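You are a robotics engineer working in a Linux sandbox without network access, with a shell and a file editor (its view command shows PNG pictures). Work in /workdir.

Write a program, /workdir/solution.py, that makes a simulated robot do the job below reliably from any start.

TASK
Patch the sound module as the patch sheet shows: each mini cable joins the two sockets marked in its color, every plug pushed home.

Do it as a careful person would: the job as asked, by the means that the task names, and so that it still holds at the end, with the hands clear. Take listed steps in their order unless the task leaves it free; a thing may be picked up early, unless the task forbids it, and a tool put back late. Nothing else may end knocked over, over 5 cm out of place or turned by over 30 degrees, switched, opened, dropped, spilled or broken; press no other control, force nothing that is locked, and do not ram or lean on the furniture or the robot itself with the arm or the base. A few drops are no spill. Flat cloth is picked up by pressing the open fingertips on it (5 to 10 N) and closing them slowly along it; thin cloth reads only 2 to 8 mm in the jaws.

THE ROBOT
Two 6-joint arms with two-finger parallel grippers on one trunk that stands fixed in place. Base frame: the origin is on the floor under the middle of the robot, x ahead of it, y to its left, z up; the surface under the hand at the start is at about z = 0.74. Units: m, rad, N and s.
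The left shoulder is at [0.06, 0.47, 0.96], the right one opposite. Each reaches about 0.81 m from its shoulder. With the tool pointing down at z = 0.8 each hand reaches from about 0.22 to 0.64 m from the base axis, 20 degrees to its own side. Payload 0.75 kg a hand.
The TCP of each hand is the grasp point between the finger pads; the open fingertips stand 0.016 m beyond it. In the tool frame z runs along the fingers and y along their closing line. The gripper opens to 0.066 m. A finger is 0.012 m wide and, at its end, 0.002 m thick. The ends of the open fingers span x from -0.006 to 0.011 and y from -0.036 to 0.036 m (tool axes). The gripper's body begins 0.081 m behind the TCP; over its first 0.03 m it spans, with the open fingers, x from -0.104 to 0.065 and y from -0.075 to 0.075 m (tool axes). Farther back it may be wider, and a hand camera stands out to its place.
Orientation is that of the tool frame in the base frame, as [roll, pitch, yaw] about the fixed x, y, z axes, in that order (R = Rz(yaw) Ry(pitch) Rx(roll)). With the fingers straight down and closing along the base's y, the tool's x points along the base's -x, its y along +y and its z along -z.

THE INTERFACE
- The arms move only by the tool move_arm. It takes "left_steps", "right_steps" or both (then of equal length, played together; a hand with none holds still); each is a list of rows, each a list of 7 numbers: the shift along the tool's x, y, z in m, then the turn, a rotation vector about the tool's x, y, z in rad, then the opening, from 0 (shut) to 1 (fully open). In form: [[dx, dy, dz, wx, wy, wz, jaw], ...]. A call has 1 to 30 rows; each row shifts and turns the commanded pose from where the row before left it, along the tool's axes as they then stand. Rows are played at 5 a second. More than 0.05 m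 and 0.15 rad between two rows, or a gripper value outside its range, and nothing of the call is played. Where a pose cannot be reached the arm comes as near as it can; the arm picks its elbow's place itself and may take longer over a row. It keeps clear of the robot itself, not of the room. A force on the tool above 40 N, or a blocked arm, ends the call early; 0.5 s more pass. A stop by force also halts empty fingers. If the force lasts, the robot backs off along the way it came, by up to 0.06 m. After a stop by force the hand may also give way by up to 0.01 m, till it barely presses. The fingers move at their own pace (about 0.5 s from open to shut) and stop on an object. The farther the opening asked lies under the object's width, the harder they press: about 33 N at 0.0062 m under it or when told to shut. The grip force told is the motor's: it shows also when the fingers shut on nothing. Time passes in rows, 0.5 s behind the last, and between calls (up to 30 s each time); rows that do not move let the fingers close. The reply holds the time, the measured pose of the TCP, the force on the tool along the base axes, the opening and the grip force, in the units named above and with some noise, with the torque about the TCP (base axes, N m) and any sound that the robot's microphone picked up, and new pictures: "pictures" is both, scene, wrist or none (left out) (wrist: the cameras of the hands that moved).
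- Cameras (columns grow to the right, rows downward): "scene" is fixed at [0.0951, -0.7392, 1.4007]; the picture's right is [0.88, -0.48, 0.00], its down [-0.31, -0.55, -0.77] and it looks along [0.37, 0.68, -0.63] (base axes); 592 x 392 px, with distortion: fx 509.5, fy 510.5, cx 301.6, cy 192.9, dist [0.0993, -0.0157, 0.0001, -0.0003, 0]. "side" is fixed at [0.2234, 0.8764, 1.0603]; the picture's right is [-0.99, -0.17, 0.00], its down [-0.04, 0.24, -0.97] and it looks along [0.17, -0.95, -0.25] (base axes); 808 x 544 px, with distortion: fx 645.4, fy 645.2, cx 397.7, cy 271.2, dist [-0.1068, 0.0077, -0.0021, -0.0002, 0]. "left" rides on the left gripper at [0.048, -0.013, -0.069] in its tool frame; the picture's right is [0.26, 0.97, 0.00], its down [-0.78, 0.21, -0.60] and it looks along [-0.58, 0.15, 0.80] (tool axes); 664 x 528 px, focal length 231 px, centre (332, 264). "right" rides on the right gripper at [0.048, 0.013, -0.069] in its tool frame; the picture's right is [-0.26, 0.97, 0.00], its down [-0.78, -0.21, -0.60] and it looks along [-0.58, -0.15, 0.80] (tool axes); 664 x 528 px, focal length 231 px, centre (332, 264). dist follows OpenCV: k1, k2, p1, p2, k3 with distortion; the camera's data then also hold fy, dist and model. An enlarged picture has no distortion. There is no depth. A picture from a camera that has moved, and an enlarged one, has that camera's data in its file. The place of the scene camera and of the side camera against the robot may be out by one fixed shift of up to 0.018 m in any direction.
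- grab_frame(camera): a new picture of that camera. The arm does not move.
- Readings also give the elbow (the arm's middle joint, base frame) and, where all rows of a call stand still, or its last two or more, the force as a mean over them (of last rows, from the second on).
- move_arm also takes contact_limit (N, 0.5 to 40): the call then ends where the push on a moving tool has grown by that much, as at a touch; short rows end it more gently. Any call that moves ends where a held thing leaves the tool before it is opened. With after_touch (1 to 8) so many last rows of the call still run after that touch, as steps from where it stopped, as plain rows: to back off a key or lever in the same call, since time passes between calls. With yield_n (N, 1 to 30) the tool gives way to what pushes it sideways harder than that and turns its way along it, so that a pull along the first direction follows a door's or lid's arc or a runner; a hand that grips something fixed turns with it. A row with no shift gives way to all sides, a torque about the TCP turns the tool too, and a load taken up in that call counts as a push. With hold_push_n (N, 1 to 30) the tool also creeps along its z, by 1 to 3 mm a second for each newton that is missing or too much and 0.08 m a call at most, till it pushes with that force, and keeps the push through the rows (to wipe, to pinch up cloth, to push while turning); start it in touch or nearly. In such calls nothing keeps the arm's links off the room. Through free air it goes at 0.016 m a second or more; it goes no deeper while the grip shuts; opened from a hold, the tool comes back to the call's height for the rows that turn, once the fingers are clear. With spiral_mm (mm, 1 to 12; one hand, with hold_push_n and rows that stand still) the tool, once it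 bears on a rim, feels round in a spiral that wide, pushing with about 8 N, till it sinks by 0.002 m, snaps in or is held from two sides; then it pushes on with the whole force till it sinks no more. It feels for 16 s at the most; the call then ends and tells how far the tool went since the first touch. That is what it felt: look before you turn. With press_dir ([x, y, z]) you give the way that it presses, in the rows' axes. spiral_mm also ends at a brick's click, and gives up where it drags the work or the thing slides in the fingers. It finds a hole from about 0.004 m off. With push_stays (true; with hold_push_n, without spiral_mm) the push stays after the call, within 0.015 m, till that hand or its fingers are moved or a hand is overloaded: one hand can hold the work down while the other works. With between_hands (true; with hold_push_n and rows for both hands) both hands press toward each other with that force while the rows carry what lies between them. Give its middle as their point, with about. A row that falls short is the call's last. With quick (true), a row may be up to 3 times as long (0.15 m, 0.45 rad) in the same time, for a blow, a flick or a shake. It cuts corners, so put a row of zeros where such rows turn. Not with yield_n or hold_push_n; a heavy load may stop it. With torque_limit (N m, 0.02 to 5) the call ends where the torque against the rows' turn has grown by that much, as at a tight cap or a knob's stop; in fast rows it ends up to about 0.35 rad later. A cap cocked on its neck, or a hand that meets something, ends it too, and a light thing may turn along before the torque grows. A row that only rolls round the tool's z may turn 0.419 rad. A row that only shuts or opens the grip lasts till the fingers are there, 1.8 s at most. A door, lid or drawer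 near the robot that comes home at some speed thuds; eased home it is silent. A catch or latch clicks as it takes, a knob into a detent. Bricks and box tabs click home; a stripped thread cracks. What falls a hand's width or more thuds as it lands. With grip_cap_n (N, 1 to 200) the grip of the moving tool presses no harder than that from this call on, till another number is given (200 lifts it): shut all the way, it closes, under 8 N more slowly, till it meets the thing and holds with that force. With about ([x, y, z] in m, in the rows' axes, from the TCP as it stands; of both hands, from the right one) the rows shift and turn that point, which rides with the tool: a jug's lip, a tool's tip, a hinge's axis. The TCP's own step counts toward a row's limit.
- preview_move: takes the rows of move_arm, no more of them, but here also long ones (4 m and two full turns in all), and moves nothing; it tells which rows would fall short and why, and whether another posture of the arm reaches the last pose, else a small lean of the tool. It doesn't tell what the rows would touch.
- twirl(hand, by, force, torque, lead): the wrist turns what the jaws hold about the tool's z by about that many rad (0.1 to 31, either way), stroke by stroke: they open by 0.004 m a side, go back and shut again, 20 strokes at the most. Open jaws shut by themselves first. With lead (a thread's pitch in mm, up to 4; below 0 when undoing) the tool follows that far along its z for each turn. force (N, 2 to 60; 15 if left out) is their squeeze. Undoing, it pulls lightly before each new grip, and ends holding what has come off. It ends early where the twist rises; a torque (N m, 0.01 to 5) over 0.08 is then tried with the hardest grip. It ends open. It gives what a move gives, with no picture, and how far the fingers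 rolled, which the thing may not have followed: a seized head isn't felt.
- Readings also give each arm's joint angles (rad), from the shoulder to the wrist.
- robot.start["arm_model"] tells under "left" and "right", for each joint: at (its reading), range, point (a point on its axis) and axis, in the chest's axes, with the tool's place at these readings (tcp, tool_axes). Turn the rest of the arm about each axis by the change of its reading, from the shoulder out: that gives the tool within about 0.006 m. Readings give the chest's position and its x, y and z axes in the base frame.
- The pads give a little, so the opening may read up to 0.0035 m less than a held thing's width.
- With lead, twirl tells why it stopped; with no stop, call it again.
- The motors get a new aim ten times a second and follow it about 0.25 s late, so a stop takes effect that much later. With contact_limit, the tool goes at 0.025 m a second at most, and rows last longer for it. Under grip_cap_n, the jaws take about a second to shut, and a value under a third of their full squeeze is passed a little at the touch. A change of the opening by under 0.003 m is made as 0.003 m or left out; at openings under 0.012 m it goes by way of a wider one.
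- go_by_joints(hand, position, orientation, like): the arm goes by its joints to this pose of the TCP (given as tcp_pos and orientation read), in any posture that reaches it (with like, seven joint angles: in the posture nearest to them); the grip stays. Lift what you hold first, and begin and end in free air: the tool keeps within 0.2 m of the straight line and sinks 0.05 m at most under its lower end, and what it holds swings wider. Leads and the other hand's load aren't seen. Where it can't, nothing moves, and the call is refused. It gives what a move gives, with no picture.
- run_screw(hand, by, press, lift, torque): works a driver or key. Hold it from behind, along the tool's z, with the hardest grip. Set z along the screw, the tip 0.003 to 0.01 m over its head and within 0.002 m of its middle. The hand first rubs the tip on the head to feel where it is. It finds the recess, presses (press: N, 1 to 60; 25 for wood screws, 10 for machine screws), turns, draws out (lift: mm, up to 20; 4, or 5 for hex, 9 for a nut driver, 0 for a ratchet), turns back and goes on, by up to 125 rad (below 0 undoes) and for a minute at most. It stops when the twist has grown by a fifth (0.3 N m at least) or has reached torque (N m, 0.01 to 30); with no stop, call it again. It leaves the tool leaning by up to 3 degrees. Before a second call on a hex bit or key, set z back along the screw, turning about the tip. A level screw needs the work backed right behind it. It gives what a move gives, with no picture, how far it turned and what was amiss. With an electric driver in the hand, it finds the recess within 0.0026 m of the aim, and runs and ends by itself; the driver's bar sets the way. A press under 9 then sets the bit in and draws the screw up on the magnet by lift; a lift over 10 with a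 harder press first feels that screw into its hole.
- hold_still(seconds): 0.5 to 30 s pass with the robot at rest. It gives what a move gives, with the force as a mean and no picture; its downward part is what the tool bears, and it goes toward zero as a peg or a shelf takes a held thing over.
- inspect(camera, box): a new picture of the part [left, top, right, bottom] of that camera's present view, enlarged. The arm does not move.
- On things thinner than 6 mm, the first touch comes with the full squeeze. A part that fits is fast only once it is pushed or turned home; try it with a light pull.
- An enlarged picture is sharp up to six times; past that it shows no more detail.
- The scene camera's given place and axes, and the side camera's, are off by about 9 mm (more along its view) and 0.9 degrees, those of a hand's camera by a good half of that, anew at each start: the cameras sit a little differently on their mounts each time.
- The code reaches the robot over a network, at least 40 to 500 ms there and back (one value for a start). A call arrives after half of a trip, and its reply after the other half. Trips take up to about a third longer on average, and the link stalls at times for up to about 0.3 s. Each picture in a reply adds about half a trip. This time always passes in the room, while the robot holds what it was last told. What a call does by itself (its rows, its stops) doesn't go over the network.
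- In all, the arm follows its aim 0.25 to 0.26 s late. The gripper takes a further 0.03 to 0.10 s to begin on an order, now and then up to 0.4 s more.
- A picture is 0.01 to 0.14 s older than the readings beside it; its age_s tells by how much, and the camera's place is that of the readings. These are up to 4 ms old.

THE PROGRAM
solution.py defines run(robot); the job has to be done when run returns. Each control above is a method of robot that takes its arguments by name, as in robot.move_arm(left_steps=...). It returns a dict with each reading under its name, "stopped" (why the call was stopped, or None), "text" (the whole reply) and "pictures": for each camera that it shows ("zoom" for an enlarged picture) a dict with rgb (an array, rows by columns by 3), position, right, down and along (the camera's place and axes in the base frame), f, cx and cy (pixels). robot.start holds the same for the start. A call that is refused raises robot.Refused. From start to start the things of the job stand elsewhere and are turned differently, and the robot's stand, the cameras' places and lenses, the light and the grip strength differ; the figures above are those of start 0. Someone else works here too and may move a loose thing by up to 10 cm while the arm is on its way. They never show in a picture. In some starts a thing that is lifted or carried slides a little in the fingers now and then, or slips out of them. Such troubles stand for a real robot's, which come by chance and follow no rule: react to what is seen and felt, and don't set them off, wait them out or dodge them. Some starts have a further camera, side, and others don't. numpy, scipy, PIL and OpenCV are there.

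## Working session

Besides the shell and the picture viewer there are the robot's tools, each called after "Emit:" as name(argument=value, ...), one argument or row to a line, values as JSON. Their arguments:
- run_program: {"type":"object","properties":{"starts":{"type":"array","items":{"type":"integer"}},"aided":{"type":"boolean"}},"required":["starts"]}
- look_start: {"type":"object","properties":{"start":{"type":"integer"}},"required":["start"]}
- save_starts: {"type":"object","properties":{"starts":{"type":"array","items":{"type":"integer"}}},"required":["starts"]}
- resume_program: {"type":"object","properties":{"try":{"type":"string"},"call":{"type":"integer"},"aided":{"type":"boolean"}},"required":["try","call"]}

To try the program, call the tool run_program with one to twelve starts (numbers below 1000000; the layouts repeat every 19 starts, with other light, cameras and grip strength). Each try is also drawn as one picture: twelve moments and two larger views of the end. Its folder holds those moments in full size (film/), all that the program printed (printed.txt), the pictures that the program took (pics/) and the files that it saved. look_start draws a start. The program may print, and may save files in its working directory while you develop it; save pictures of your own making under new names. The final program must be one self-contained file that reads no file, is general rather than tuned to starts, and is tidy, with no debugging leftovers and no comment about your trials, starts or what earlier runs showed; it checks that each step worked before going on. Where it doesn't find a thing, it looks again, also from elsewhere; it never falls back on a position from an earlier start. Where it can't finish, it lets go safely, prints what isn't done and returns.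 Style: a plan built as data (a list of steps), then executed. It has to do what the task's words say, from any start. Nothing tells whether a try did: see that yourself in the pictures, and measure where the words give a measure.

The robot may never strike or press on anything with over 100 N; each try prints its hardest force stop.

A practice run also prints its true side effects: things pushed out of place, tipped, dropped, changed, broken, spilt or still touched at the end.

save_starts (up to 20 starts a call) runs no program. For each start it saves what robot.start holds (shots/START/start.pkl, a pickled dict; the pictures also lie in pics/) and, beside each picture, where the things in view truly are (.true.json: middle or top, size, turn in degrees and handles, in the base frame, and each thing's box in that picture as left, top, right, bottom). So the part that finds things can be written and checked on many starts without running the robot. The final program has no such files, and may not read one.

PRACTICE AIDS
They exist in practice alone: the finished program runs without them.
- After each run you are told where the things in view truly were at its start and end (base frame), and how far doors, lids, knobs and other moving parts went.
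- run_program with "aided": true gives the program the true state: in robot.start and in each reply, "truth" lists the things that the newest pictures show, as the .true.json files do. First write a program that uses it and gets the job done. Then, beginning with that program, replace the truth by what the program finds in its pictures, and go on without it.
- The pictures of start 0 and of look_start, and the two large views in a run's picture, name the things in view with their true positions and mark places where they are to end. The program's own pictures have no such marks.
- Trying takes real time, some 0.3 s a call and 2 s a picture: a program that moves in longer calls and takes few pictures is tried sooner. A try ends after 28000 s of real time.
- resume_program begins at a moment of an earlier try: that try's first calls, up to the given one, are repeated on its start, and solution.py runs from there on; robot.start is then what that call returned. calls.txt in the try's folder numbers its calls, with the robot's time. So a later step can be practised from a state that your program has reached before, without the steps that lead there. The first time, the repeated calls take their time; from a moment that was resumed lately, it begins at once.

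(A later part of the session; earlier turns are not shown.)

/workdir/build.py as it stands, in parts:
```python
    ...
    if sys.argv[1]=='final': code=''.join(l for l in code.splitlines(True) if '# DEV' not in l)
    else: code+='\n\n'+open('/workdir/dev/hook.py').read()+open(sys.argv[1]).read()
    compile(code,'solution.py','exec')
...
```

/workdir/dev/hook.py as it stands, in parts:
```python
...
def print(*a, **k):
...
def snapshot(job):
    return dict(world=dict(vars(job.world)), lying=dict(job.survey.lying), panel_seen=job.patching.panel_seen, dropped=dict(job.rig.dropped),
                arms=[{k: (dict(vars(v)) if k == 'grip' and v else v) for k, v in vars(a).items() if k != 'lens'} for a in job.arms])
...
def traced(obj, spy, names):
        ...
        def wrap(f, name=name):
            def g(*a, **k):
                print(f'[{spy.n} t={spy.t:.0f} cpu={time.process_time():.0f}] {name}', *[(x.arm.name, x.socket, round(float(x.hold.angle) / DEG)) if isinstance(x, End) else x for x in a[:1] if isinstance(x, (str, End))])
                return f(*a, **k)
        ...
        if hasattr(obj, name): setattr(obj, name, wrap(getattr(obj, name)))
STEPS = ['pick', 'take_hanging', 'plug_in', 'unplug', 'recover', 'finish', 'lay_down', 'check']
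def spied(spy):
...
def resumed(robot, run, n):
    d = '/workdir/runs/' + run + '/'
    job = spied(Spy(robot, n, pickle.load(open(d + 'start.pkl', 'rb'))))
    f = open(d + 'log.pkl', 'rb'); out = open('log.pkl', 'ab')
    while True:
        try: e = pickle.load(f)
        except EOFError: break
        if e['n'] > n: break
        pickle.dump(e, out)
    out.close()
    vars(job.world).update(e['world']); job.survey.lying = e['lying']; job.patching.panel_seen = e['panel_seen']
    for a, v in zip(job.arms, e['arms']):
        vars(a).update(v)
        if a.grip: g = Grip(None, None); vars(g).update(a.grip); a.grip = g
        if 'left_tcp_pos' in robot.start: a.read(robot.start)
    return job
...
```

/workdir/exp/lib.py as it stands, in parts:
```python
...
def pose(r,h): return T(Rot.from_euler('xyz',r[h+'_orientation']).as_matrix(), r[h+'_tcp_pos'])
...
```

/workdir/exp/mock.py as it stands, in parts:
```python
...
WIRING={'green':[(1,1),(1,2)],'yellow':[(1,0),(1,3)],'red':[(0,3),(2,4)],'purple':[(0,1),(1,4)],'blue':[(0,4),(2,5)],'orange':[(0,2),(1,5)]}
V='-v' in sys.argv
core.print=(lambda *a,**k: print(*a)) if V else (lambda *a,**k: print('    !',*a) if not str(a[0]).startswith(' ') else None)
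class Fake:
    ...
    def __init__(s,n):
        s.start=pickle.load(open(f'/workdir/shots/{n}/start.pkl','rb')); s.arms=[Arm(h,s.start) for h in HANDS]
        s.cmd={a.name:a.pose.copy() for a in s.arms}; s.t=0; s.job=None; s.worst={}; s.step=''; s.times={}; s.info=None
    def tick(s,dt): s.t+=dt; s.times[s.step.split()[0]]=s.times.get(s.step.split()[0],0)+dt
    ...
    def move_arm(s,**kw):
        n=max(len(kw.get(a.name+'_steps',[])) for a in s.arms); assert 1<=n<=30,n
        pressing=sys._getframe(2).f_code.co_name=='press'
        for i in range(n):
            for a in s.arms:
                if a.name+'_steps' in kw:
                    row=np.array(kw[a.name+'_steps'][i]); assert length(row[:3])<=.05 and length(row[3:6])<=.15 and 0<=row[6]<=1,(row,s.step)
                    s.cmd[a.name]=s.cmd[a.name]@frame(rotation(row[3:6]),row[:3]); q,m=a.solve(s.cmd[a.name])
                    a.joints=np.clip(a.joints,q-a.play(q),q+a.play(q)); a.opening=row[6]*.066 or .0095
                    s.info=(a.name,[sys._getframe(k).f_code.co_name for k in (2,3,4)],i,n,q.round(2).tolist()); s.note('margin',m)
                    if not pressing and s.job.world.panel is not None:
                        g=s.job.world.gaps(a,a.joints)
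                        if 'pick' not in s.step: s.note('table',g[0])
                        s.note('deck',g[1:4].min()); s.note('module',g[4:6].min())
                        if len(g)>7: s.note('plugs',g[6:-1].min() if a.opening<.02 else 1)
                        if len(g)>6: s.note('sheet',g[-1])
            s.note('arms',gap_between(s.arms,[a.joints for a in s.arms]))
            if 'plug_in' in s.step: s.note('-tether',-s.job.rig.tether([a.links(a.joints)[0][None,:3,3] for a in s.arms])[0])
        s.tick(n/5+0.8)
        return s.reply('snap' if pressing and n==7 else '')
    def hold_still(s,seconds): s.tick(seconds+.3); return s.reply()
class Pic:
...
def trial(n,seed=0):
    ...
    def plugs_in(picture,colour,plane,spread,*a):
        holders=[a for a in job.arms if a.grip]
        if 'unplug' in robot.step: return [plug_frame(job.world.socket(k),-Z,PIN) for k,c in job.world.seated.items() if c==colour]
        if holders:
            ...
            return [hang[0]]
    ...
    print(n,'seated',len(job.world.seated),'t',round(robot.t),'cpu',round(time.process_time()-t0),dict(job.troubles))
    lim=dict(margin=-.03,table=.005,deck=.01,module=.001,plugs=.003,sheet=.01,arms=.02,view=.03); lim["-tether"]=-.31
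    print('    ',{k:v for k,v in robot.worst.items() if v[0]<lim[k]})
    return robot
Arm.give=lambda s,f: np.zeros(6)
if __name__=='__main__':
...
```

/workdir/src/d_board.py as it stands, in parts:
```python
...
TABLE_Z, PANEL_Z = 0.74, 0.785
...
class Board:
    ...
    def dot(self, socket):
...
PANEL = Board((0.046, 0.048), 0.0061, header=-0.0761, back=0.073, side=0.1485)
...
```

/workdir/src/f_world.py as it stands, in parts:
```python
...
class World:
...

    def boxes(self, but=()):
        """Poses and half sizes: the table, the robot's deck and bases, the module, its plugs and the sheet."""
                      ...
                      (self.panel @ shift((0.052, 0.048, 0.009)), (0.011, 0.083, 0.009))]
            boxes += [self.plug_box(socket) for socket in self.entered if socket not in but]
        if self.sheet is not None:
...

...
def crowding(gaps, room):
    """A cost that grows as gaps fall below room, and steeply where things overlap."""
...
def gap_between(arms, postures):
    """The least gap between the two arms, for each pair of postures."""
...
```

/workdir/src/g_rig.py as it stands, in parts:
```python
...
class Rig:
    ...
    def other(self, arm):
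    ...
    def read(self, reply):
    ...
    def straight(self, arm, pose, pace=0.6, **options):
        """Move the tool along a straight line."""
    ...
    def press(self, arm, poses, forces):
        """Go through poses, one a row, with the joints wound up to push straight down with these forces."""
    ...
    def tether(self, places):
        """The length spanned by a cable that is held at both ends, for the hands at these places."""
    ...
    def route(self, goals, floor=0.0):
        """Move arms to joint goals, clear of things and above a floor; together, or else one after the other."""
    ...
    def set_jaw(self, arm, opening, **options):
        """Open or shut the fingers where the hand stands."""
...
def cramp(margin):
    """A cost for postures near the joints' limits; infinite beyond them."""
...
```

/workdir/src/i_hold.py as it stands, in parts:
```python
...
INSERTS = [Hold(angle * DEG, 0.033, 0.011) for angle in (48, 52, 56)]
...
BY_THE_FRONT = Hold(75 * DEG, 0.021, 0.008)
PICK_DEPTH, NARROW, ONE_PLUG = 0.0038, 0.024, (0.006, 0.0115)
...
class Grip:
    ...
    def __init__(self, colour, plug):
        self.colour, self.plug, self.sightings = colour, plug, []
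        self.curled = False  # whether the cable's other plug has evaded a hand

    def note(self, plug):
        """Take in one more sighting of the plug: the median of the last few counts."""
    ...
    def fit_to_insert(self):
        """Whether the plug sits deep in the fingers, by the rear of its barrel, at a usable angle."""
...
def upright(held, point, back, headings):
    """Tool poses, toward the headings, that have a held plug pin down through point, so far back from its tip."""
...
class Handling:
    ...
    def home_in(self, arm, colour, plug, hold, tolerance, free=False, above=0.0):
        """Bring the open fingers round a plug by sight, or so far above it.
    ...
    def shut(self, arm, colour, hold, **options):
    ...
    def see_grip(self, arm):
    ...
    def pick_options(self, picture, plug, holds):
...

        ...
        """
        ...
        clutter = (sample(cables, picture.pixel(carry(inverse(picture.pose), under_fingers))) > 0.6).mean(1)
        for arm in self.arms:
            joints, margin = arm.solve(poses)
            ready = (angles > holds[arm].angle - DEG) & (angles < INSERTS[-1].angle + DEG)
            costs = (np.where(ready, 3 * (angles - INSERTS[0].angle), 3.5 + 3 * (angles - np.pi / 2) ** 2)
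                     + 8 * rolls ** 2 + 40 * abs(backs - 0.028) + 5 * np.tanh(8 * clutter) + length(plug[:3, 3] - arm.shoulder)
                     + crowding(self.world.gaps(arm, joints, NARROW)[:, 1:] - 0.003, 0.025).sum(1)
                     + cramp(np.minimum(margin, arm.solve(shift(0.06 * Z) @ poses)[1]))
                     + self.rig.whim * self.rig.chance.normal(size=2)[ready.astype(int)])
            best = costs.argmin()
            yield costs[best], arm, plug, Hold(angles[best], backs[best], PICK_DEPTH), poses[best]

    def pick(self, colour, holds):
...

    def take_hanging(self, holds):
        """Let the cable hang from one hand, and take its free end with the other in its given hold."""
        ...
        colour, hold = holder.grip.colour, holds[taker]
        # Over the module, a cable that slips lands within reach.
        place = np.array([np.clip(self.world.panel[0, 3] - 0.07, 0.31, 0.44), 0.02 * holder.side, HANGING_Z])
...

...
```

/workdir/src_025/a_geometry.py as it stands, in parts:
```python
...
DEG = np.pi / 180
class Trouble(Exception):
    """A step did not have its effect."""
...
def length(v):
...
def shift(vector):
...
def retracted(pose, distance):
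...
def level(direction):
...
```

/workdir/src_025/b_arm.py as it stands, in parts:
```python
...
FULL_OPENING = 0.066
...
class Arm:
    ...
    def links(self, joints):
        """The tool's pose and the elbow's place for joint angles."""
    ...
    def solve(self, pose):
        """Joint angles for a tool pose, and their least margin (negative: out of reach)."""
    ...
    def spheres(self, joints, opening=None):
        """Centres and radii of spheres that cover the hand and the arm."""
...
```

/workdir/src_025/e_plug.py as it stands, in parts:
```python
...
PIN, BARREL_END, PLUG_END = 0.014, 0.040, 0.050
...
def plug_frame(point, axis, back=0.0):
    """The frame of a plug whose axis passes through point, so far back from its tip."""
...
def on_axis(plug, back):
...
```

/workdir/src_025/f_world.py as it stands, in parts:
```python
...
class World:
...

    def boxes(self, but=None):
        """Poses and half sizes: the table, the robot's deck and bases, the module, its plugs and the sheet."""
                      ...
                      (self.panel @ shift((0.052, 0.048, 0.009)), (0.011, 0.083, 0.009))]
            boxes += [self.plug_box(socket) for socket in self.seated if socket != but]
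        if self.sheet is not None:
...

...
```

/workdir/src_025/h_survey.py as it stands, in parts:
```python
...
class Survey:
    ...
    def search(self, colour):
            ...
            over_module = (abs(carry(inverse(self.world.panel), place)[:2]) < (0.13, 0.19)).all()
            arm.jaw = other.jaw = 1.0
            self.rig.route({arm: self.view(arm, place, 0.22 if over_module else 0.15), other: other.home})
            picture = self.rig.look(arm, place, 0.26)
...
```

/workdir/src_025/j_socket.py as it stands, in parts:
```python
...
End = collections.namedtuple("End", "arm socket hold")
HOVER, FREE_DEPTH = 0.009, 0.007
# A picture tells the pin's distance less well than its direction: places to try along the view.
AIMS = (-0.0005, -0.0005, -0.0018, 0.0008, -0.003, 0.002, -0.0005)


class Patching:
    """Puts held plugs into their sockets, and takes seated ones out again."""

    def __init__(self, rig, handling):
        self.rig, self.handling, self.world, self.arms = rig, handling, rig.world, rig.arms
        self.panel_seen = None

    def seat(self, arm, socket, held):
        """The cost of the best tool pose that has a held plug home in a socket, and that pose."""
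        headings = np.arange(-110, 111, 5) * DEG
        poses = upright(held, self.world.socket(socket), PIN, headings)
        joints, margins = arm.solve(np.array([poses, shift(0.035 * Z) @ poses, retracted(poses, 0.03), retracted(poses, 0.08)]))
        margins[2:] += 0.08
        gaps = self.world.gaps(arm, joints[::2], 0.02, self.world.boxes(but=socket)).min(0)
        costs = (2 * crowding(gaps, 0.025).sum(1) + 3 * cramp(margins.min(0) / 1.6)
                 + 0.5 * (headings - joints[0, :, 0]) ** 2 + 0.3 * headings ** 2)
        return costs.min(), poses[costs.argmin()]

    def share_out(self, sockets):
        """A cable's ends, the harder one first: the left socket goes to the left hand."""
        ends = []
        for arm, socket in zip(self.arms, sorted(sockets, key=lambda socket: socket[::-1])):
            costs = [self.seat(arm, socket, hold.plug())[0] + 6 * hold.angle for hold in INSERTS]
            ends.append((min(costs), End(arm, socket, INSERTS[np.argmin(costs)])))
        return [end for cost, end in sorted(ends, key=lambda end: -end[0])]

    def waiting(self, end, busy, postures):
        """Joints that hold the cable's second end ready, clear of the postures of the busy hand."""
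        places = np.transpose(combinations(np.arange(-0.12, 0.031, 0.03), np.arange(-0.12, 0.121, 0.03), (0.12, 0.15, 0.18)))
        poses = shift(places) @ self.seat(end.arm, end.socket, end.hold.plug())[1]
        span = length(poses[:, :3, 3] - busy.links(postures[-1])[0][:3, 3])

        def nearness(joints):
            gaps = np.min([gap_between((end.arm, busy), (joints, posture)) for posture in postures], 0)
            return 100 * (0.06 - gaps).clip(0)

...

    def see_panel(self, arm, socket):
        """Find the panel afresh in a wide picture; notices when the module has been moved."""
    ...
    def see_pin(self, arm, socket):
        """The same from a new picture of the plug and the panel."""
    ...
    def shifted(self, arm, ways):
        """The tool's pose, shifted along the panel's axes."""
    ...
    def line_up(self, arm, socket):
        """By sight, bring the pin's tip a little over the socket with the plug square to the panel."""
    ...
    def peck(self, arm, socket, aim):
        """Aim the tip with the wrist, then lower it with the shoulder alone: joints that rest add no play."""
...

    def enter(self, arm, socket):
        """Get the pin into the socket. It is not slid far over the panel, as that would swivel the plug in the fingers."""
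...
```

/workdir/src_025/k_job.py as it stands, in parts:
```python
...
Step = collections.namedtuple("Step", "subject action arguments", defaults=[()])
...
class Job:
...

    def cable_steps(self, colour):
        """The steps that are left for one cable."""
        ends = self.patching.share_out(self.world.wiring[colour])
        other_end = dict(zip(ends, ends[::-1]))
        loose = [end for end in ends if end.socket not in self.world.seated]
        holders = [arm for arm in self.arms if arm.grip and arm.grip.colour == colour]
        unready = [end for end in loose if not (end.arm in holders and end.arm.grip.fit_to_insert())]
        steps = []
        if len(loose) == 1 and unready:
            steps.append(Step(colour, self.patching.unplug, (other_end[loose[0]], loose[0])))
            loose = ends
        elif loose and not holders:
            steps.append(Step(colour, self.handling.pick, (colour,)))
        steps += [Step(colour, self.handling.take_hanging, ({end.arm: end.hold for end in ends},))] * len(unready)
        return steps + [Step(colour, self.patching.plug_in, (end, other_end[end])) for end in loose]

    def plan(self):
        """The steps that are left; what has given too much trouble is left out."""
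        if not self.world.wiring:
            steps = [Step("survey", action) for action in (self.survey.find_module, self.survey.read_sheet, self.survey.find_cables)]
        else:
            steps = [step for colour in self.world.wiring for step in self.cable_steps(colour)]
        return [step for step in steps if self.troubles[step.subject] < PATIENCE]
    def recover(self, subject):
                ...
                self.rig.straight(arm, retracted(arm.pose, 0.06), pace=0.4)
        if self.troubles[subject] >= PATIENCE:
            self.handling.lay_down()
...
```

```bash
cd /workdir; cat > exp/ed.py <<'E'
def sub(p,a,b,n=1):
    s=open(p).read(); assert s.count(a)>=1,(p,a); open(p,'w').write(s.replace(a,b) if n==0 else s.replace(a,b,n))
def between(p,a,b,new):
    s=open(p).read(); i=s.index(a); j=s.index(b,i) if b else len(s); open(p,'w').write(s[:i]+new+s[j:])
E
python3 - <<'E'
import sys; sys.path.insert(0,'exp')
from ed import *
p='src/i_hold.py'
sub(p,"""        self.curled = False  # whether the cable's other plug has evaded a hand
""","""        self.socket = None  # the socket that the pin is in
        self.curled = False  # whether the cable's other plug has evaded a hand
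""")
between(p,"    def take_hanging(","        # Over the module,",'''    def take_hanging(self, taker, hold):
        """Let the cable hang from the other hand, and take its free end."""
        holder = self.rig.other(taker)
        colour, hold = holder.grip.colour, BY_THE_FRONT if holder.grip.curled and not taker.grip else hold
''')
sub('src/h_survey.py',"            arm.jaw = other.jaw = 1.0\n","            arm.jaw, other.jaw, arm.grip, other.grip = 1.0, 1.0, None, None\n")
p='src/j_socket.py'
between(p,"HOVER, FREE_DEPTH","    def see_panel(",'''HOVER, FREE_DEPTH = 0.009, 0.007
OVERLOOK = shift((-0.055, 0, 0.08))
# A picture tells the pin's distance less well than its direction: places to try along the view.
AIMS = (-0.0005, -0.0005, -0.0018, 0.0008, -0.003, 0.002, -0.0005)


class Patching:
    """Puts a cable's two pins into their sockets and pushes them home.

    Neither is pushed home before both are in, so that a cable can always be lifted off and gripped anew.
    """

    def __init__(self, rig, handling):
        self.rig, self.handling, self.world, self.arms = rig, handling, rig.world, rig.arms
        self.panel_seen = {}  # for each arm, the panel's pose as its camera last saw it

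    def seats(self, arm, socket, held):
        """Tool poses that have a held plug home in a socket, and their costs."""
        headings = np.arange(-110, 111, 5) * DEG
        poses = upright(held, self.world.socket(socket), PIN, headings)
        joints, margins = arm.solve(np.array([poses, OVERLOOK @ poses, retracted(poses, 0.03), retracted(poses, 0.08)]))
        margins[1:] += 0.06
        gaps = self.world.gaps(arm, joints[::2], 0.02, self.world.boxes(but=socket)).min(0)
        return poses, (2 * crowding(gaps, 0.025).sum(1) + 3 * cramp(margins.min(0) / 1.6)
                       + 0.5 * (headings - joints[0, :, 0]) ** 2 + 0.3 * headings ** 2)

    def share_out(self, sockets):
        """A cable's ends: the left socket goes to the left hand."""
        return [End(arm, socket, min(INSERTS, key=lambda hold: self.seats(arm, socket, hold.plug())[1].min() + 6 * hold.angle))
                for arm, socket in zip(self.arms, sorted(sockets, key=lambda socket: socket[::-1]))]

    def ready(self, end):
        """Whether a hand holds its plug so that it can put it into its socket."""
        grip = end.arm.grip
        return bool(grip) and grip.fit_to_insert() and self.seats(end.arm, end.socket, grip.plug)[1].min() < 9

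    def take_ends(self, ends):
        """Pass the held cable between the hands till both are ready."""
        for _ in range(4):
            unready = [end for end in ends if not self.ready(end)]
            if not unready:
                return
            end = min(unready, key=lambda end: (bool(end.arm.grip), end.arm.pose[2, 3]))
            self.handling.take_hanging(end.arm, end.hold)
        raise Trouble("the plugs sit badly in the hands")

    def hover(self, ends):
        """Bring the hands over their sockets, so that both have room to go down; a hand whose pin is in stays."""
        options = []
        for arm, socket, hold in ends:
            if arm.grip and arm.grip.socket:
                options.append((arm.pose[None], np.zeros(1)))
                continue
            arm.jaw = 0 if arm.grip else NARROW / FULL_OPENING
            poses, costs = self.seats(arm, socket, arm.grip.plug if self.ready(End(arm, socket, hold)) else hold.plug())
            best = np.argsort(costs + self.rig.whim * self.rig.chance.normal(size=len(costs)))[:14]
            options.append((poses[best], costs[best]))
        left, right = (arm.solve(poses)[0] for arm, (poses, _) in zip(self.arms, options))
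        costs = options[0][1][:, None] + options[1][1] + 6 * crowding(gap_between(self.arms, (left[:, None], right)), 0.035)
        if costs.min() == np.inf:
            raise Trouble("the hands cannot reach the sockets")
        print('   hover', costs.min().round(2), gap_between(self.arms, (left[:, None], right)).flat[costs.argmin()].round(3))  # DEV
        self.rig.route({arm: arm.solve(OVERLOOK @ poses[best])[0]
                        for arm, (poses, _), best in zip(self.arms, options, np.unravel_index(costs.argmin(), costs.shape))
                        if not (arm.grip and arm.grip.socket)})

''')
s=open(p).read(); i=s.index("    def see_panel("); s=s[:i]+s[i:].replace('self.panel_seen','self.panel_seen[arm]'); open(p,'w').write(s)
between(p,"    def enter(",None,'''    def enter(self, end):
        """Get the pin into its socket. It is not slid far over the panel, as that would swivel the plug in the fingers."""
        arm, socket = end.arm, end.socket
        self.see_panel(arm, socket)
        self.line_up(arm, socket)
        for ahead in AIMS:
            view = arm.pose[:3, :3] @ (arm.grip.plug - arm.mount)[:3, 3]
            aim = ahead * level(view @ self.world.panel[:3, :3])
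            print('    try', (aim * 1e3).round(1))  # DEV
            pin = self.peck(arm, socket, aim)
            if pin[2, 3] > -0.003 and length(pin[:2, 3] - aim[:2]) < 0.003:
                # On the rim or in the mouth: ease it toward the middle and down.
                self.rig.press(arm, self.shifted(arm, aim - pin[:3, 3] - np.outer((0.002, 0.004, 0.006), Z)), (2, 3, 4))
                print('      eased')  # DEV
                pin = self.see_pin(arm, socket)
            if pin[2, 3] < -0.003 and length(pin[:2, 3] - aim[:2]) < 0.004:
                self.world.entered[socket], arm.grip.socket = arm.grip.colour, socket
                return
            if length(pin[:2, 2]) > 7 * DEG or length(pin[:2, 3]) > 0.009:
                self.line_up(arm, socket)
        raise Trouble(f"the {arm.grip.colour} plug did not find its socket")

    def take_standing(self, end):
        """Grip a plug that stands in its socket, unless the hand holds it already."""
        arm, socket = end.arm, end.socket
        if arm.grip:
            return
        self.see_panel(arm, socket)
        seated, colour = socket in self.world.seated, self.world.entered[socket]
        plug = self.panel_seen[arm] @ plug_frame(PANEL.dot(socket), -Z, PIN if seated else FREE_DEPTH)
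        if not seated:
            del self.world.entered[socket]
        self.handling.home_in(arm, colour, plug, end.hold, (0.0022, 0.003, 0.0022))
        self.handling.shut(arm, colour, end.hold)
        self.world.entered[socket], arm.grip.socket = colour, socket

    def push_home(self, end):
        """Push the entered plug till it snaps in, and let go of it; one that jams rights itself then."""
        arm, socket = end.arm, end.socket
        self.take_standing(end)
        colour = arm.grip.colour
        for force in (30, 37, 0):
            tip = self.see_pin(arm, socket)[:3, 3]
            if tip[2] > -0.002 or length(tip[:2]) > 0.007:
                arm.grip.socket = None
                del self.world.entered[socket]
                raise Trouble(f"the {colour} plug has left its socket")
            home = tip[2] < 0.0007 - PIN
            if force and not home:
                poses = self.shifted(arm, np.outer((0.4, 0.8, 1, 1, 1, 1, 1), -(PIN + tip[2]) * Z))
                home = "snap" in self.rig.press(arm, poses, force * np.array([0.25, 0.6, 1, 1, 1, 0.5, 0]))["text"]
                print('   push', force, home, arm.force)  # DEV
            if home:
                self.world.seated.add(socket)
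                break
        arm.grip = None
        self.rig.set_jaw(arm, NARROW)
        self.rig.straight(arm, retracted(arm.pose, 0.08), pace=0.4)
        if not home:
            raise Trouble(f"the {colour} plug did not go home")

    def draw_out(self, end):
        """Take a plug straight out of its socket again; lets go of one that stays."""
        arm, socket = end.arm, end.socket
        self.take_standing(end)
        start = arm.pose[2, 3]
        for force in (0, 6, 12):
            self.rig.press(arm, shift(np.outer((0.4, 0.8, 1, 1), PIN * Z)) @ arm.pose, -force * np.array([0.3, 0.7, 1, 1]))
            if arm.pose[2, 3] > start + 0.75 * PIN:
                arm.grip.socket = None
                del self.world.entered[socket]
                self.world.seated.discard(socket)
                self.rig.straight(arm, shift(0.04 * Z) @ arm.pose)
                self.handling.see_grip(arm)
                return
        self.rig.press(arm, arm.pose[None], [0])
        arm.grip = None
        raise Trouble(f"the {self.world.entered[socket]} plug does not come out")
''')
sub('src/f_world.py',"def boxes(self, but=()):","def boxes(self, but=None):")
sub('src/f_world.py',"if socket not in but]","if socket != but]")
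p='src/k_job.py'
between(p,"    def cable_steps(","    def plan(",'''    def cable_steps(self, colour):
        """The steps that are left for one cable."""
        patching, sockets = self.patching, self.world.wiring[colour]
        if self.world.seated.issuperset(sockets):
            return []
        ends = patching.share_out(sockets)
        held = [end for end in ends if end.arm.grip and end.arm.grip.colour == colour]
        entered = [end for end in ends if end.socket in self.world.entered]
        steps = []
        if not all(end in entered or (end in held and patching.ready(end)) for end in ends):
            if entered:
                steps = [(patching.hover, ends)] * (entered[0] not in held) + [(patching.draw_out, entered.pop())]
            elif not held:
                steps = [(self.handling.pick, colour, {end.arm: end.hold for end in ends})]
            steps.append((patching.take_ends, ends))
        if not all(end in entered and end in held for end in ends):
            steps.append((patching.hover, ends))
        steps += [(patching.enter, end) for end in ends if end not in entered]
        steps += [(patching.push_home, end) for end in ends if end not in entered or end.socket not in self.world.seated]
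        return [Step(colour, action, arguments) for action, *arguments in steps]

''')
between(p,"        for arm in self.arms:\n            if arm.grip:\n                self.rig.set_jaw(arm, 0, grip","        if self.troubles[subject] >=",'''        for arm in self.arms:
            low = arm.pose[2, 3] < PANEL_Z + 0.07
            if arm.grip and not arm.grip.socket:
                self.rig.set_jaw(arm, 0, grip_cap_n=200)
                if low:
                    self.rig.straight(arm, shift(0.04 * Z) @ arm.pose, pace=0.35)
                self.handling.see_grip(arm)
            elif not arm.grip and (low or arm.jaw == 0 or self.rig.other(arm).grip):
                self.rig.set_jaw(arm, max(NARROW, arm.opening), grip_cap_n=200)
                self.rig.straight(arm, shift(0.02 * low * Z) @ retracted(arm.pose, 0.05), pace=0.4)
''')
sub('dev/hook.py',"STEPS = ['pick', 'take_hanging', 'plug_in', 'unplug',","STEPS = ['pick', 'take_hanging', 'hover', 'enter', 'push_home', 'draw_out',")
sub('dev/hook.py',"panel_seen=job.patching.panel_seen,","panel_seen={a.name: v for a, v in job.patching.panel_seen.items()},")
sub('dev/hook.py',"job.patching.panel_seen = e['panel_seen']","job.patching.panel_seen = {a: e['panel_seen'][a.name] for a in job.arms if a.name in (e['panel_seen'] or {})}")
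sub('dev/hook.py',"else x for x in a[:1] if isinstance(x, (str, End))])","else getattr(x, 'name', x) for x in a[:1] if isinstance(x, (str, End, Arm))])")
# ---- mock with an elastic band
p='exp/mock.py'
sub(p,"            if 'plug_in' in s.step: s.note('-tether',-s.job.rig.tether([a.links(a.joints)[0][None,:3,3] for a in s.arms])[0])\n","            s.band_step()\n")
sub(p,"    def hold_still(",'''    def band_step(s):
        J=s.job; G=[a.grip for a in J.arms]; col=[g.colour for g in G if g]
        if not col or not BAND: s.band=None; return
        plugs=[]
        for a,g in zip(s.arms,G):
            if g: plugs.append(a.links(a.joints)[0]@g.plug)
            else:
                k=[k for k in J.world.seated if J.world.entered[k]==col[0]]
                if not k: s.band=None; return
                plugs.append(plug_frame(J.world.socket(k[0]),-Z,PIN))
        E=np.array([on_axis(p,PLUG_END+.012) for p in plugs]); S=[a.spheres(a.joints) for a in s.arms]
        C=np.vstack([c for c,r in S]); R=np.hstack([r for c,r in S])+.001
        if s.band is None: s.band=np.linspace(E[0],E[1],40); s.prev=(E,C)
        E0,C0=s.prev; n=int(max(abs(C-C0).max(),abs(E-E0).max())/.002)+2; B=s.band
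        for f in np.linspace(0,1,n+1)[1:]:
            c=C0+(C-C0)*f; B[[0,-1]]=E0+(E-E0)*f
            for it in range(3):
                for _ in range(2): B[1:-1]=(B[:-2]+B[2:]+B[1:-1])/3
                d=B[1:-1,None]-c; l=length(d); B[1:-1]+=(d/l[...,None]*(R-l).clip(0)[...,None]).sum(1)
            w=np.r_[0,np.cumsum(length(np.diff(B,axis=0)))]; B=np.transpose([np.interp(np.linspace(0,w[-1],40),w,x) for x in B.T])
        s.band=B; s.prev=(E,C); need=w[-1]+.024; s.needs.setdefault(s.step,[]).append(round(need,3))
        if not (s.info[1][1]=='straight' and s.info[1][2]=='take_hanging'): s.note('-need',-need)
    def hold_still(''')
sub(p,"s.times={}; s.info=None","s.times={}; s.info=None; s.band=None; s.needs={}")
sub(p,"V='-v' in sys.argv","V='-v' in sys.argv; BAND='-b' in sys.argv")
sub(p,'lim["-tether"]=-.31','lim["-need"]=-.28')
sub(p,"if 'unplug' in robot.step: return [plug_frame(job.world.socket(k),-Z,PIN) for k,c in job.world.seated.items() if c==colour]","if 'draw_out' in robot.step or 'push_home' in robot.step: return [plug_frame(job.world.socket(k),-Z,PIN) for k in WIRING[colour]]")
sub(p,"    return robot\n","    if V: print(*[f'{k} {v[::2]}' for k,v in robot.needs.items() if max(v)>.26],sep='\\n')\n    return robot\n")
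E
python3 build.py dev/d1.py; python3 exp/mock.py 0 -v | grep -v -E "^ +(aim|pin|peck|try|home|panel)" | cut -c1-200 | head -70
```

```text
find_module survey 
read_sheet survey 
find_cables survey 
pick green 
   pick [4.04, inf, 5.87, inf] left [0.476 0.234 0.745] 90.0 0.028
   touch 9.2 0.7539 [0 0 0]
   shut 0.0095 [0 0 0]
take_ends green 
   approach -10 20 0.033 [ 1.29  0.09  1.6  -0.78  0.91  0.65] [0.394 0.02  0.973] [ 0. -0. -1.]
   approach -10 20 0.052 [ 1.29  0.23  1.51 -0.9   0.9   0.67] [0.384 0.027 0.986] [ 0.1  -0.07 -0.99]
   shut 0.0095 [0 0 0]
   stretched [ 0.009 -0.003  0.237] 0.0095 [0 0 0] [0 0 0]
   approach 10 -30 0.049 [-1.26  0.29  1.49  0.94  0.91 -0.68] [ 0.404 -0.023  0.97 ] [ 0. -0. -1.]
   shut 0.0095 [0 0 0]
hover green 
   hover 3.27 0.026
enter green l(1, 1)48
enter green r(1, 2)48
push_home green l(1, 1)48
   push 30 True [0 0 0]
push_home green r(1, 2)48
   push 30 True [0 0 0]
pick yellow 
   pick [0.39, inf, 0.4, inf] left [0.37  0.385 0.745] 48.0 0.028
   touch 9.0 0.748 [0 0 0]
   shut 0.0095 [0 0 0]
take_ends yellow 
   approach -10 20 0.033 [ 1.29  0.09  1.6  -0.78  0.91  0.65] [0.394 0.02  0.973] [ 0. -0. -1.]
   approach -10 30 0.047 [ 1.25  0.24  1.59 -1.    0.79  0.82] [0.399 0.032 0.967] [-0.02  0.11 -0.99]
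   shut 0.0095 [0 0 0]
hover yellow 
   hover 2.51 0.035
enter yellow l(1, 0)48
enter yellow r(1, 3)48
push_home yellow l(1, 0)48
   push 30 True [0 0 0]
push_home yellow r(1, 3)48
   push 30 True [0 0 0]
pick red 
   pick [inf, 0.45, inf, 0.35] right [ 0.295 -0.315  0.745] 48.0 0.028
   touch 9.0 0.748 [0 0 0]
   shut 0.0095 [0 0 0]
take_ends red 
   approach -10 20 0.033 [-0.66  0.09  1.6  -0.78  0.91  0.65] [ 0.394 -0.02   0.973] [ 0. -0. -1.]
   approach -10 20 0.041 [-0.73  0.07  1.83 -1.11  0.68  1.04] [ 0.364 -0.014  0.978] [ 0.08 -0.13 -0.99]
   shut 0.0095 [0 0 0]
hover red 
   hover 3.15 0.077
enter red l(0, 3)48
enter red r(2, 4)48
push_home red l(0, 3)48
   push 30 True [0 0 0]
push_home red r(2, 4)48
   push 30 True [0 0 0]
pick purple 
   pick [0.4, inf, 0.43, inf] left [0.323 0.252 0.745] 48.0 0.028
   touch 9.0 0.748 [0 0 0]
   shut 0.0095 [0 0 0]
take_ends purple 
   approach -10 20 0.033 [ 1.29  0.09  1.6  -0.78  0.91  0.65] [0.394 0.02  0.973] [ 0. -0. -1.]
   approach 10 -20 0.044 [ 0.67  0.15  1.69  0.84  0.63 -0.82] [ 0.444 -0.013  0.967] [ 0.15  0.01 -0.99]
   shut 0.0095 [0 0 0]
hover purple 
   hover 2.84 0.13
enter purple l(0, 1)48
enter purple r(1, 4)48
push_home purple l(0, 1)48
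   push 30 True [0 0 0]
push_home purple r(1, 4)48
   push 30 True [0 0 0]
```

```bash
cd /workdir; ls; wc -l src/*.py
```

```text
build.py
dev
exp
pics
runs
shots
solution.py
src
src_023
src_024
src_025
src_old
start0
v
   95 src/a_geometry.py
  119 src/b_arm.py
   82 src/c_picture.py
  177 src/d_board.py
  136 src/e_plug.py
   60 src/f_world.py
  190 src/g_rig.py
  120 src/h_survey.py
  301 src/i_hold.py
  218 src/j_socket.py
   89 src/k_job.py
    7 src/l_run.py
 1594 total
```

```bash
cd /workdir; cat src/a_geometry.py src/b_arm.py
```

```text
import collections
import contextlib
import functools
import itertools

import cv2
import numpy as np
from scipy.spatial.transform import Rotation

HANDS = ("left", "right")
OTHER = {"left": "right", "right": "left"}
SIDE = {"left": 1, "right": -1}
X, Y, Z = np.eye(3)
DEG = np.pi / 180


class Trouble(Exception):
    """A step did not have its effect."""


# ------------------------------------------------------------------ geometry

def length(v):
    return np.linalg.norm(v, axis=-1)


def unit(v):
    return v / np.maximum(length(v), 1e-12)[..., None]


def frame(rotation=np.eye(3), position=(0, 0, 0)):
    """A 4 x 4 pose, or a stack of them."""
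    stack = np.broadcast_shapes(np.shape(rotation)[:-2], np.shape(position)[:-1])
    pose = np.zeros(stack + (4, 4))
    pose[..., :3, :3], pose[..., :3, 3], pose[..., 3, 3] = rotation, position, 1
    return pose


def shift(vector):
    return frame(position=vector)


def inverse(pose):
    return np.linalg.inv(pose)


def carry(pose, points):
    """Points given in a frame, expressed in that frame's parent."""
    return np.asarray(points) @ pose[:3, :3].T + pose[:3, 3]


def rotation(vector):
    vector = np.asarray(vector, float)
    matrices = Rotation.from_rotvec(vector.reshape(-1, 3)).as_matrix()
    return matrices.reshape(vector.shape + (3,))


def about(axis, angle):
    return rotation(np.multiply.outer(angle, axis))


def rotation_vector(pose):
    return Rotation.from_matrix(pose[..., :3, :3]).as_rotvec()


def aligning(a, b):
    """The smallest rotation that takes direction a to direction b."""
    normal = np.cross(a, b) + 1e-9 * X
    return rotation(unit(normal) * np.arctan2(length(normal), np.dot(a, b)))


def blend(a, b, parts):
    """Poses at the given parts of the straight way from pose a to pose b."""
    turn = np.multiply.outer(parts, rotation_vector(inverse(a) @ b))
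    way = np.multiply.outer(parts, b[:3, 3] - a[:3, 3])
    return frame(a[:3, :3] @ rotation(turn), a[:3, 3] + way)


def attitude(heading, pitch, roll=0.0):
    """Tool axes: fingers raised from straight down by pitch, toward heading."""
    return about(Z, heading) @ about(Y, np.pi - pitch) @ about(Z, roll)


def combinations(*choices):
    """One flat array for each list of choices, covering all their combinations."""
    return [grid.ravel() for grid in np.meshgrid(*choices, indexing="ij")]


def retracted(pose, distance):
    return pose @ shift(-distance * Z)


def level(direction):
    return unit(direction * (1, 1, 0))


# ---------------------------------------------------------------------- arms

UPPER_ARM, FOREARM, HAND = np.hypot(0.3, 0.06), 0.3, 0.2
ELBOW_OFFSET = np.arctan2(0.06, 0.3)
# Working ranges: the elbow and the wrist stay bent, away from their singularities.
JOINT_LOW = np.array([-2.6, -1.5, ELBOW_OFFSET + 0.3, -2.95, 0.25, -2.95])
JOINT_HIGH = np.array([2.6, 1.17, 2.9, 2.95, 2.1, 2.95])
# How far friction lets each joint rest behind its command, and how that grows with each metre of reach.
JOINT_PLAY = np.array([0.003, 0.010, 0.009, 0.004, 0.005, 0.004])
LOAD_PLAY = np.array([0, 0.027, 0, 0, 0, 0])
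JOINT_STIFFNESS = np.array([160, 215, 440, 52, 110, 50])
SHOULDER, WRIST = np.array([0, 1, 0, 0, 0, 0]), np.array([0, 0, 0, 1, 1, 1])
FULL_OPENING = 0.066
FINGER_END, FINGER_MIDDLE = 0.016, 0.0045
BODY_SPHERES = 10


def hand_spheres(side, opening):
    """Spheres (x, y, z, radius) that cover a hand, in its tool frame: first its body, then its fingers."""
    spheres = [(0, 0, -0.14, 0.04), (0, 0, -0.19, 0.036),
               (0.054, -0.014 * side, -0.078, 0.016), (0.036, -0.013 * side, -0.092, 0.012),
               (-0.087, 0, -0.116, 0.026), (-0.05, 0, -0.118, 0.022)]
    spheres += [(0, y, -0.103, 0.027) for y in (-0.052, -0.018, 0.018, 0.052)]
    for z, radius in ((0.012, 0.004), (0.002, 0.007), (-0.012, 0.011), (-0.032, 0.017), (-0.058, 0.023)):
        aside = opening / 2 + 0.7 * radius - 0.002
        spheres += [(FINGER_MIDDLE, sign * aside, z, radius) for sign in (-1, 1)]
    return np.array(spheres)


class Arm:
    """One arm's kinematics and its latest readings."""

    def __init__(self, name, start):
        self.name, self.side = name, SIDE[name]
        self.shoulder = np.array(start["chest position"]) + (0.06, 0.47 * self.side, 0)
        self.lead = np.zeros(6)
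        self.jaw = 1.0
        self.grip = None
        self.read(start)
        self.lens = Picture(start["pictures"][name])
        self.mount = inverse(self.pose) @ self.lens.pose
        self.home = self.solve(frame(attitude(-0.5 * self.side, 25 * DEG), (0.3, 0.24 * self.side, 1.1)))[0]

    def read(self, reply):
        turn = Rotation.from_euler("xyz", reply[self.name + "_orientation"])
        self.pose = frame(turn.as_matrix(), reply[self.name + "_tcp_pos"])
        self.joints = self.solve(self.pose)[0]
        self.opening = reply[self.name + "_opening"]
        self.force = np.array(reply[self.name + "_wrist_force"])  # DEV

    def links(self, joints):
        """The tool's pose and the elbow's place for joint angles."""
        q = np.moveaxis(joints, -1, 0)
        waist = about(Z, q[0])
        upper, fore = waist @ about(Y, q[1] + ELBOW_OFFSET), waist @ about(Y, q[1] + q[2])
        tool = fore @ about(Z, q[3]) @ about(Y, q[4]) @ about(Z, q[5])
        elbow = self.shoulder + UPPER_ARM * upper[..., 2]
        return frame(tool, elbow + FOREARM * fore[..., 2] + HAND * tool[..., 2]), elbow

    def solve(self, pose):
        """Joint angles for a tool pose, and their least margin (negative: out of reach)."""
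        wrist = pose[..., :3, 3] - HAND * pose[..., :3, 2] - self.shoulder
        cosine = (length(wrist) ** 2 - UPPER_ARM ** 2 - FOREARM ** 2) / (2 * UPPER_ARM * FOREARM)
        bend = np.arccos(np.clip(cosine, -1, 1))
        waist = np.arctan2(wrist[..., 1], wrist[..., 0])
        lean = (np.arctan2(length(wrist[..., :2]), wrist[..., 2])
                - np.arctan2(FOREARM * np.sin(bend), UPPER_ARM + FOREARM * np.cos(bend)))
        w = about(Y, -lean - bend) @ about(Z, -waist) @ pose[..., :3, :3]
        joints = np.stack([waist, lean - ELBOW_OFFSET, bend + ELBOW_OFFSET,
                           np.arctan2(w[..., 1, 2], w[..., 0, 2]),
                           np.arccos(np.clip(w[..., 2, 2], -1, 1)),
                           np.arctan2(w[..., 2, 1], -w[..., 2, 0])], -1)
        return joints, np.minimum(joints - JOINT_LOW, JOINT_HIGH - joints).min(-1)

    def spheres(self, joints, opening=None):
        """Centres and radii of spheres that cover the hand and the arm."""
        pose, elbow = self.links(joints)
        hand = hand_spheres(self.side, self.opening if opening is None else opening)
        centres = hand[:, :3] @ np.swapaxes(pose[..., :3, :3], -1, -2) + pose[..., None, :3, 3]
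        wrist = pose[..., :3, 3] - HAND * pose[..., :3, 2]
        arm = [wrist + (elbow - wrist) * part for part in (0.2, 0.4, 0.6, 0.8, 1)]
        return np.concatenate([centres, np.stack(arm, -2)], -2), np.r_[hand[:, 3], [0.04] * len(arm)]

    def play(self, joints):
        reach = UPPER_ARM * np.sin(joints[1] + ELBOW_OFFSET) + FOREARM * np.sin(joints[1] + joints[2])
        return JOINT_PLAY + LOAD_PLAY * reach

    def aims(self, track):
        """Joint commands for a track, from the present one on: each joint is led by its play."""
        aims, lead = [self.joints + self.lead], self.lead
        for before, joints in zip([self.joints, *track], track):
            lead = np.clip(lead + 10 * (joints - before), -self.play(joints), self.play(joints))
            aims.append(joints + lead)
        return np.array(aims)

    def follow(self, before, aims):
        """Tell from where a free move has ended how far each joint's command now leads it."""
        errors, play, joints = np.linspace(-0.05, 0.05, 101)[:, None], self.play(self.joints), before
        for aim in aims:
            joints = np.clip(joints, aim + errors - play, aim + errors + play)
        best = ((abs(joints - self.joints) - 0.002).clip(0) + 0.3 * abs(errors)).argmin(0)
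        self.lead = aims[-1] + errors[best, 0] - self.joints

    def slopes(self, point):
        """How a point of the tool, given in its frame, moves with each joint: one row a joint."""
        places = self.links(self.joints + 1e-6 * np.eye(7, 6))[0][:, :3] @ (*point, 1)
        return (places[:6] - places[6]) / 1e-6

    def give(self, force):
        """How far the joints give way when the tool exerts a force."""
        return self.slopes((0, 0, 0)) @ force / JOINT_STIFFNESS

    def steps(self, track):
        """Shifts and turns, in the tool's axes, from each pose of a joint track to the next."""
        poses = self.links(track)[0]
        steps = inverse(poses[:-1]) @ poses[1:]
        return np.c_[steps[:, :3, 3], rotation_vector(steps)]
```

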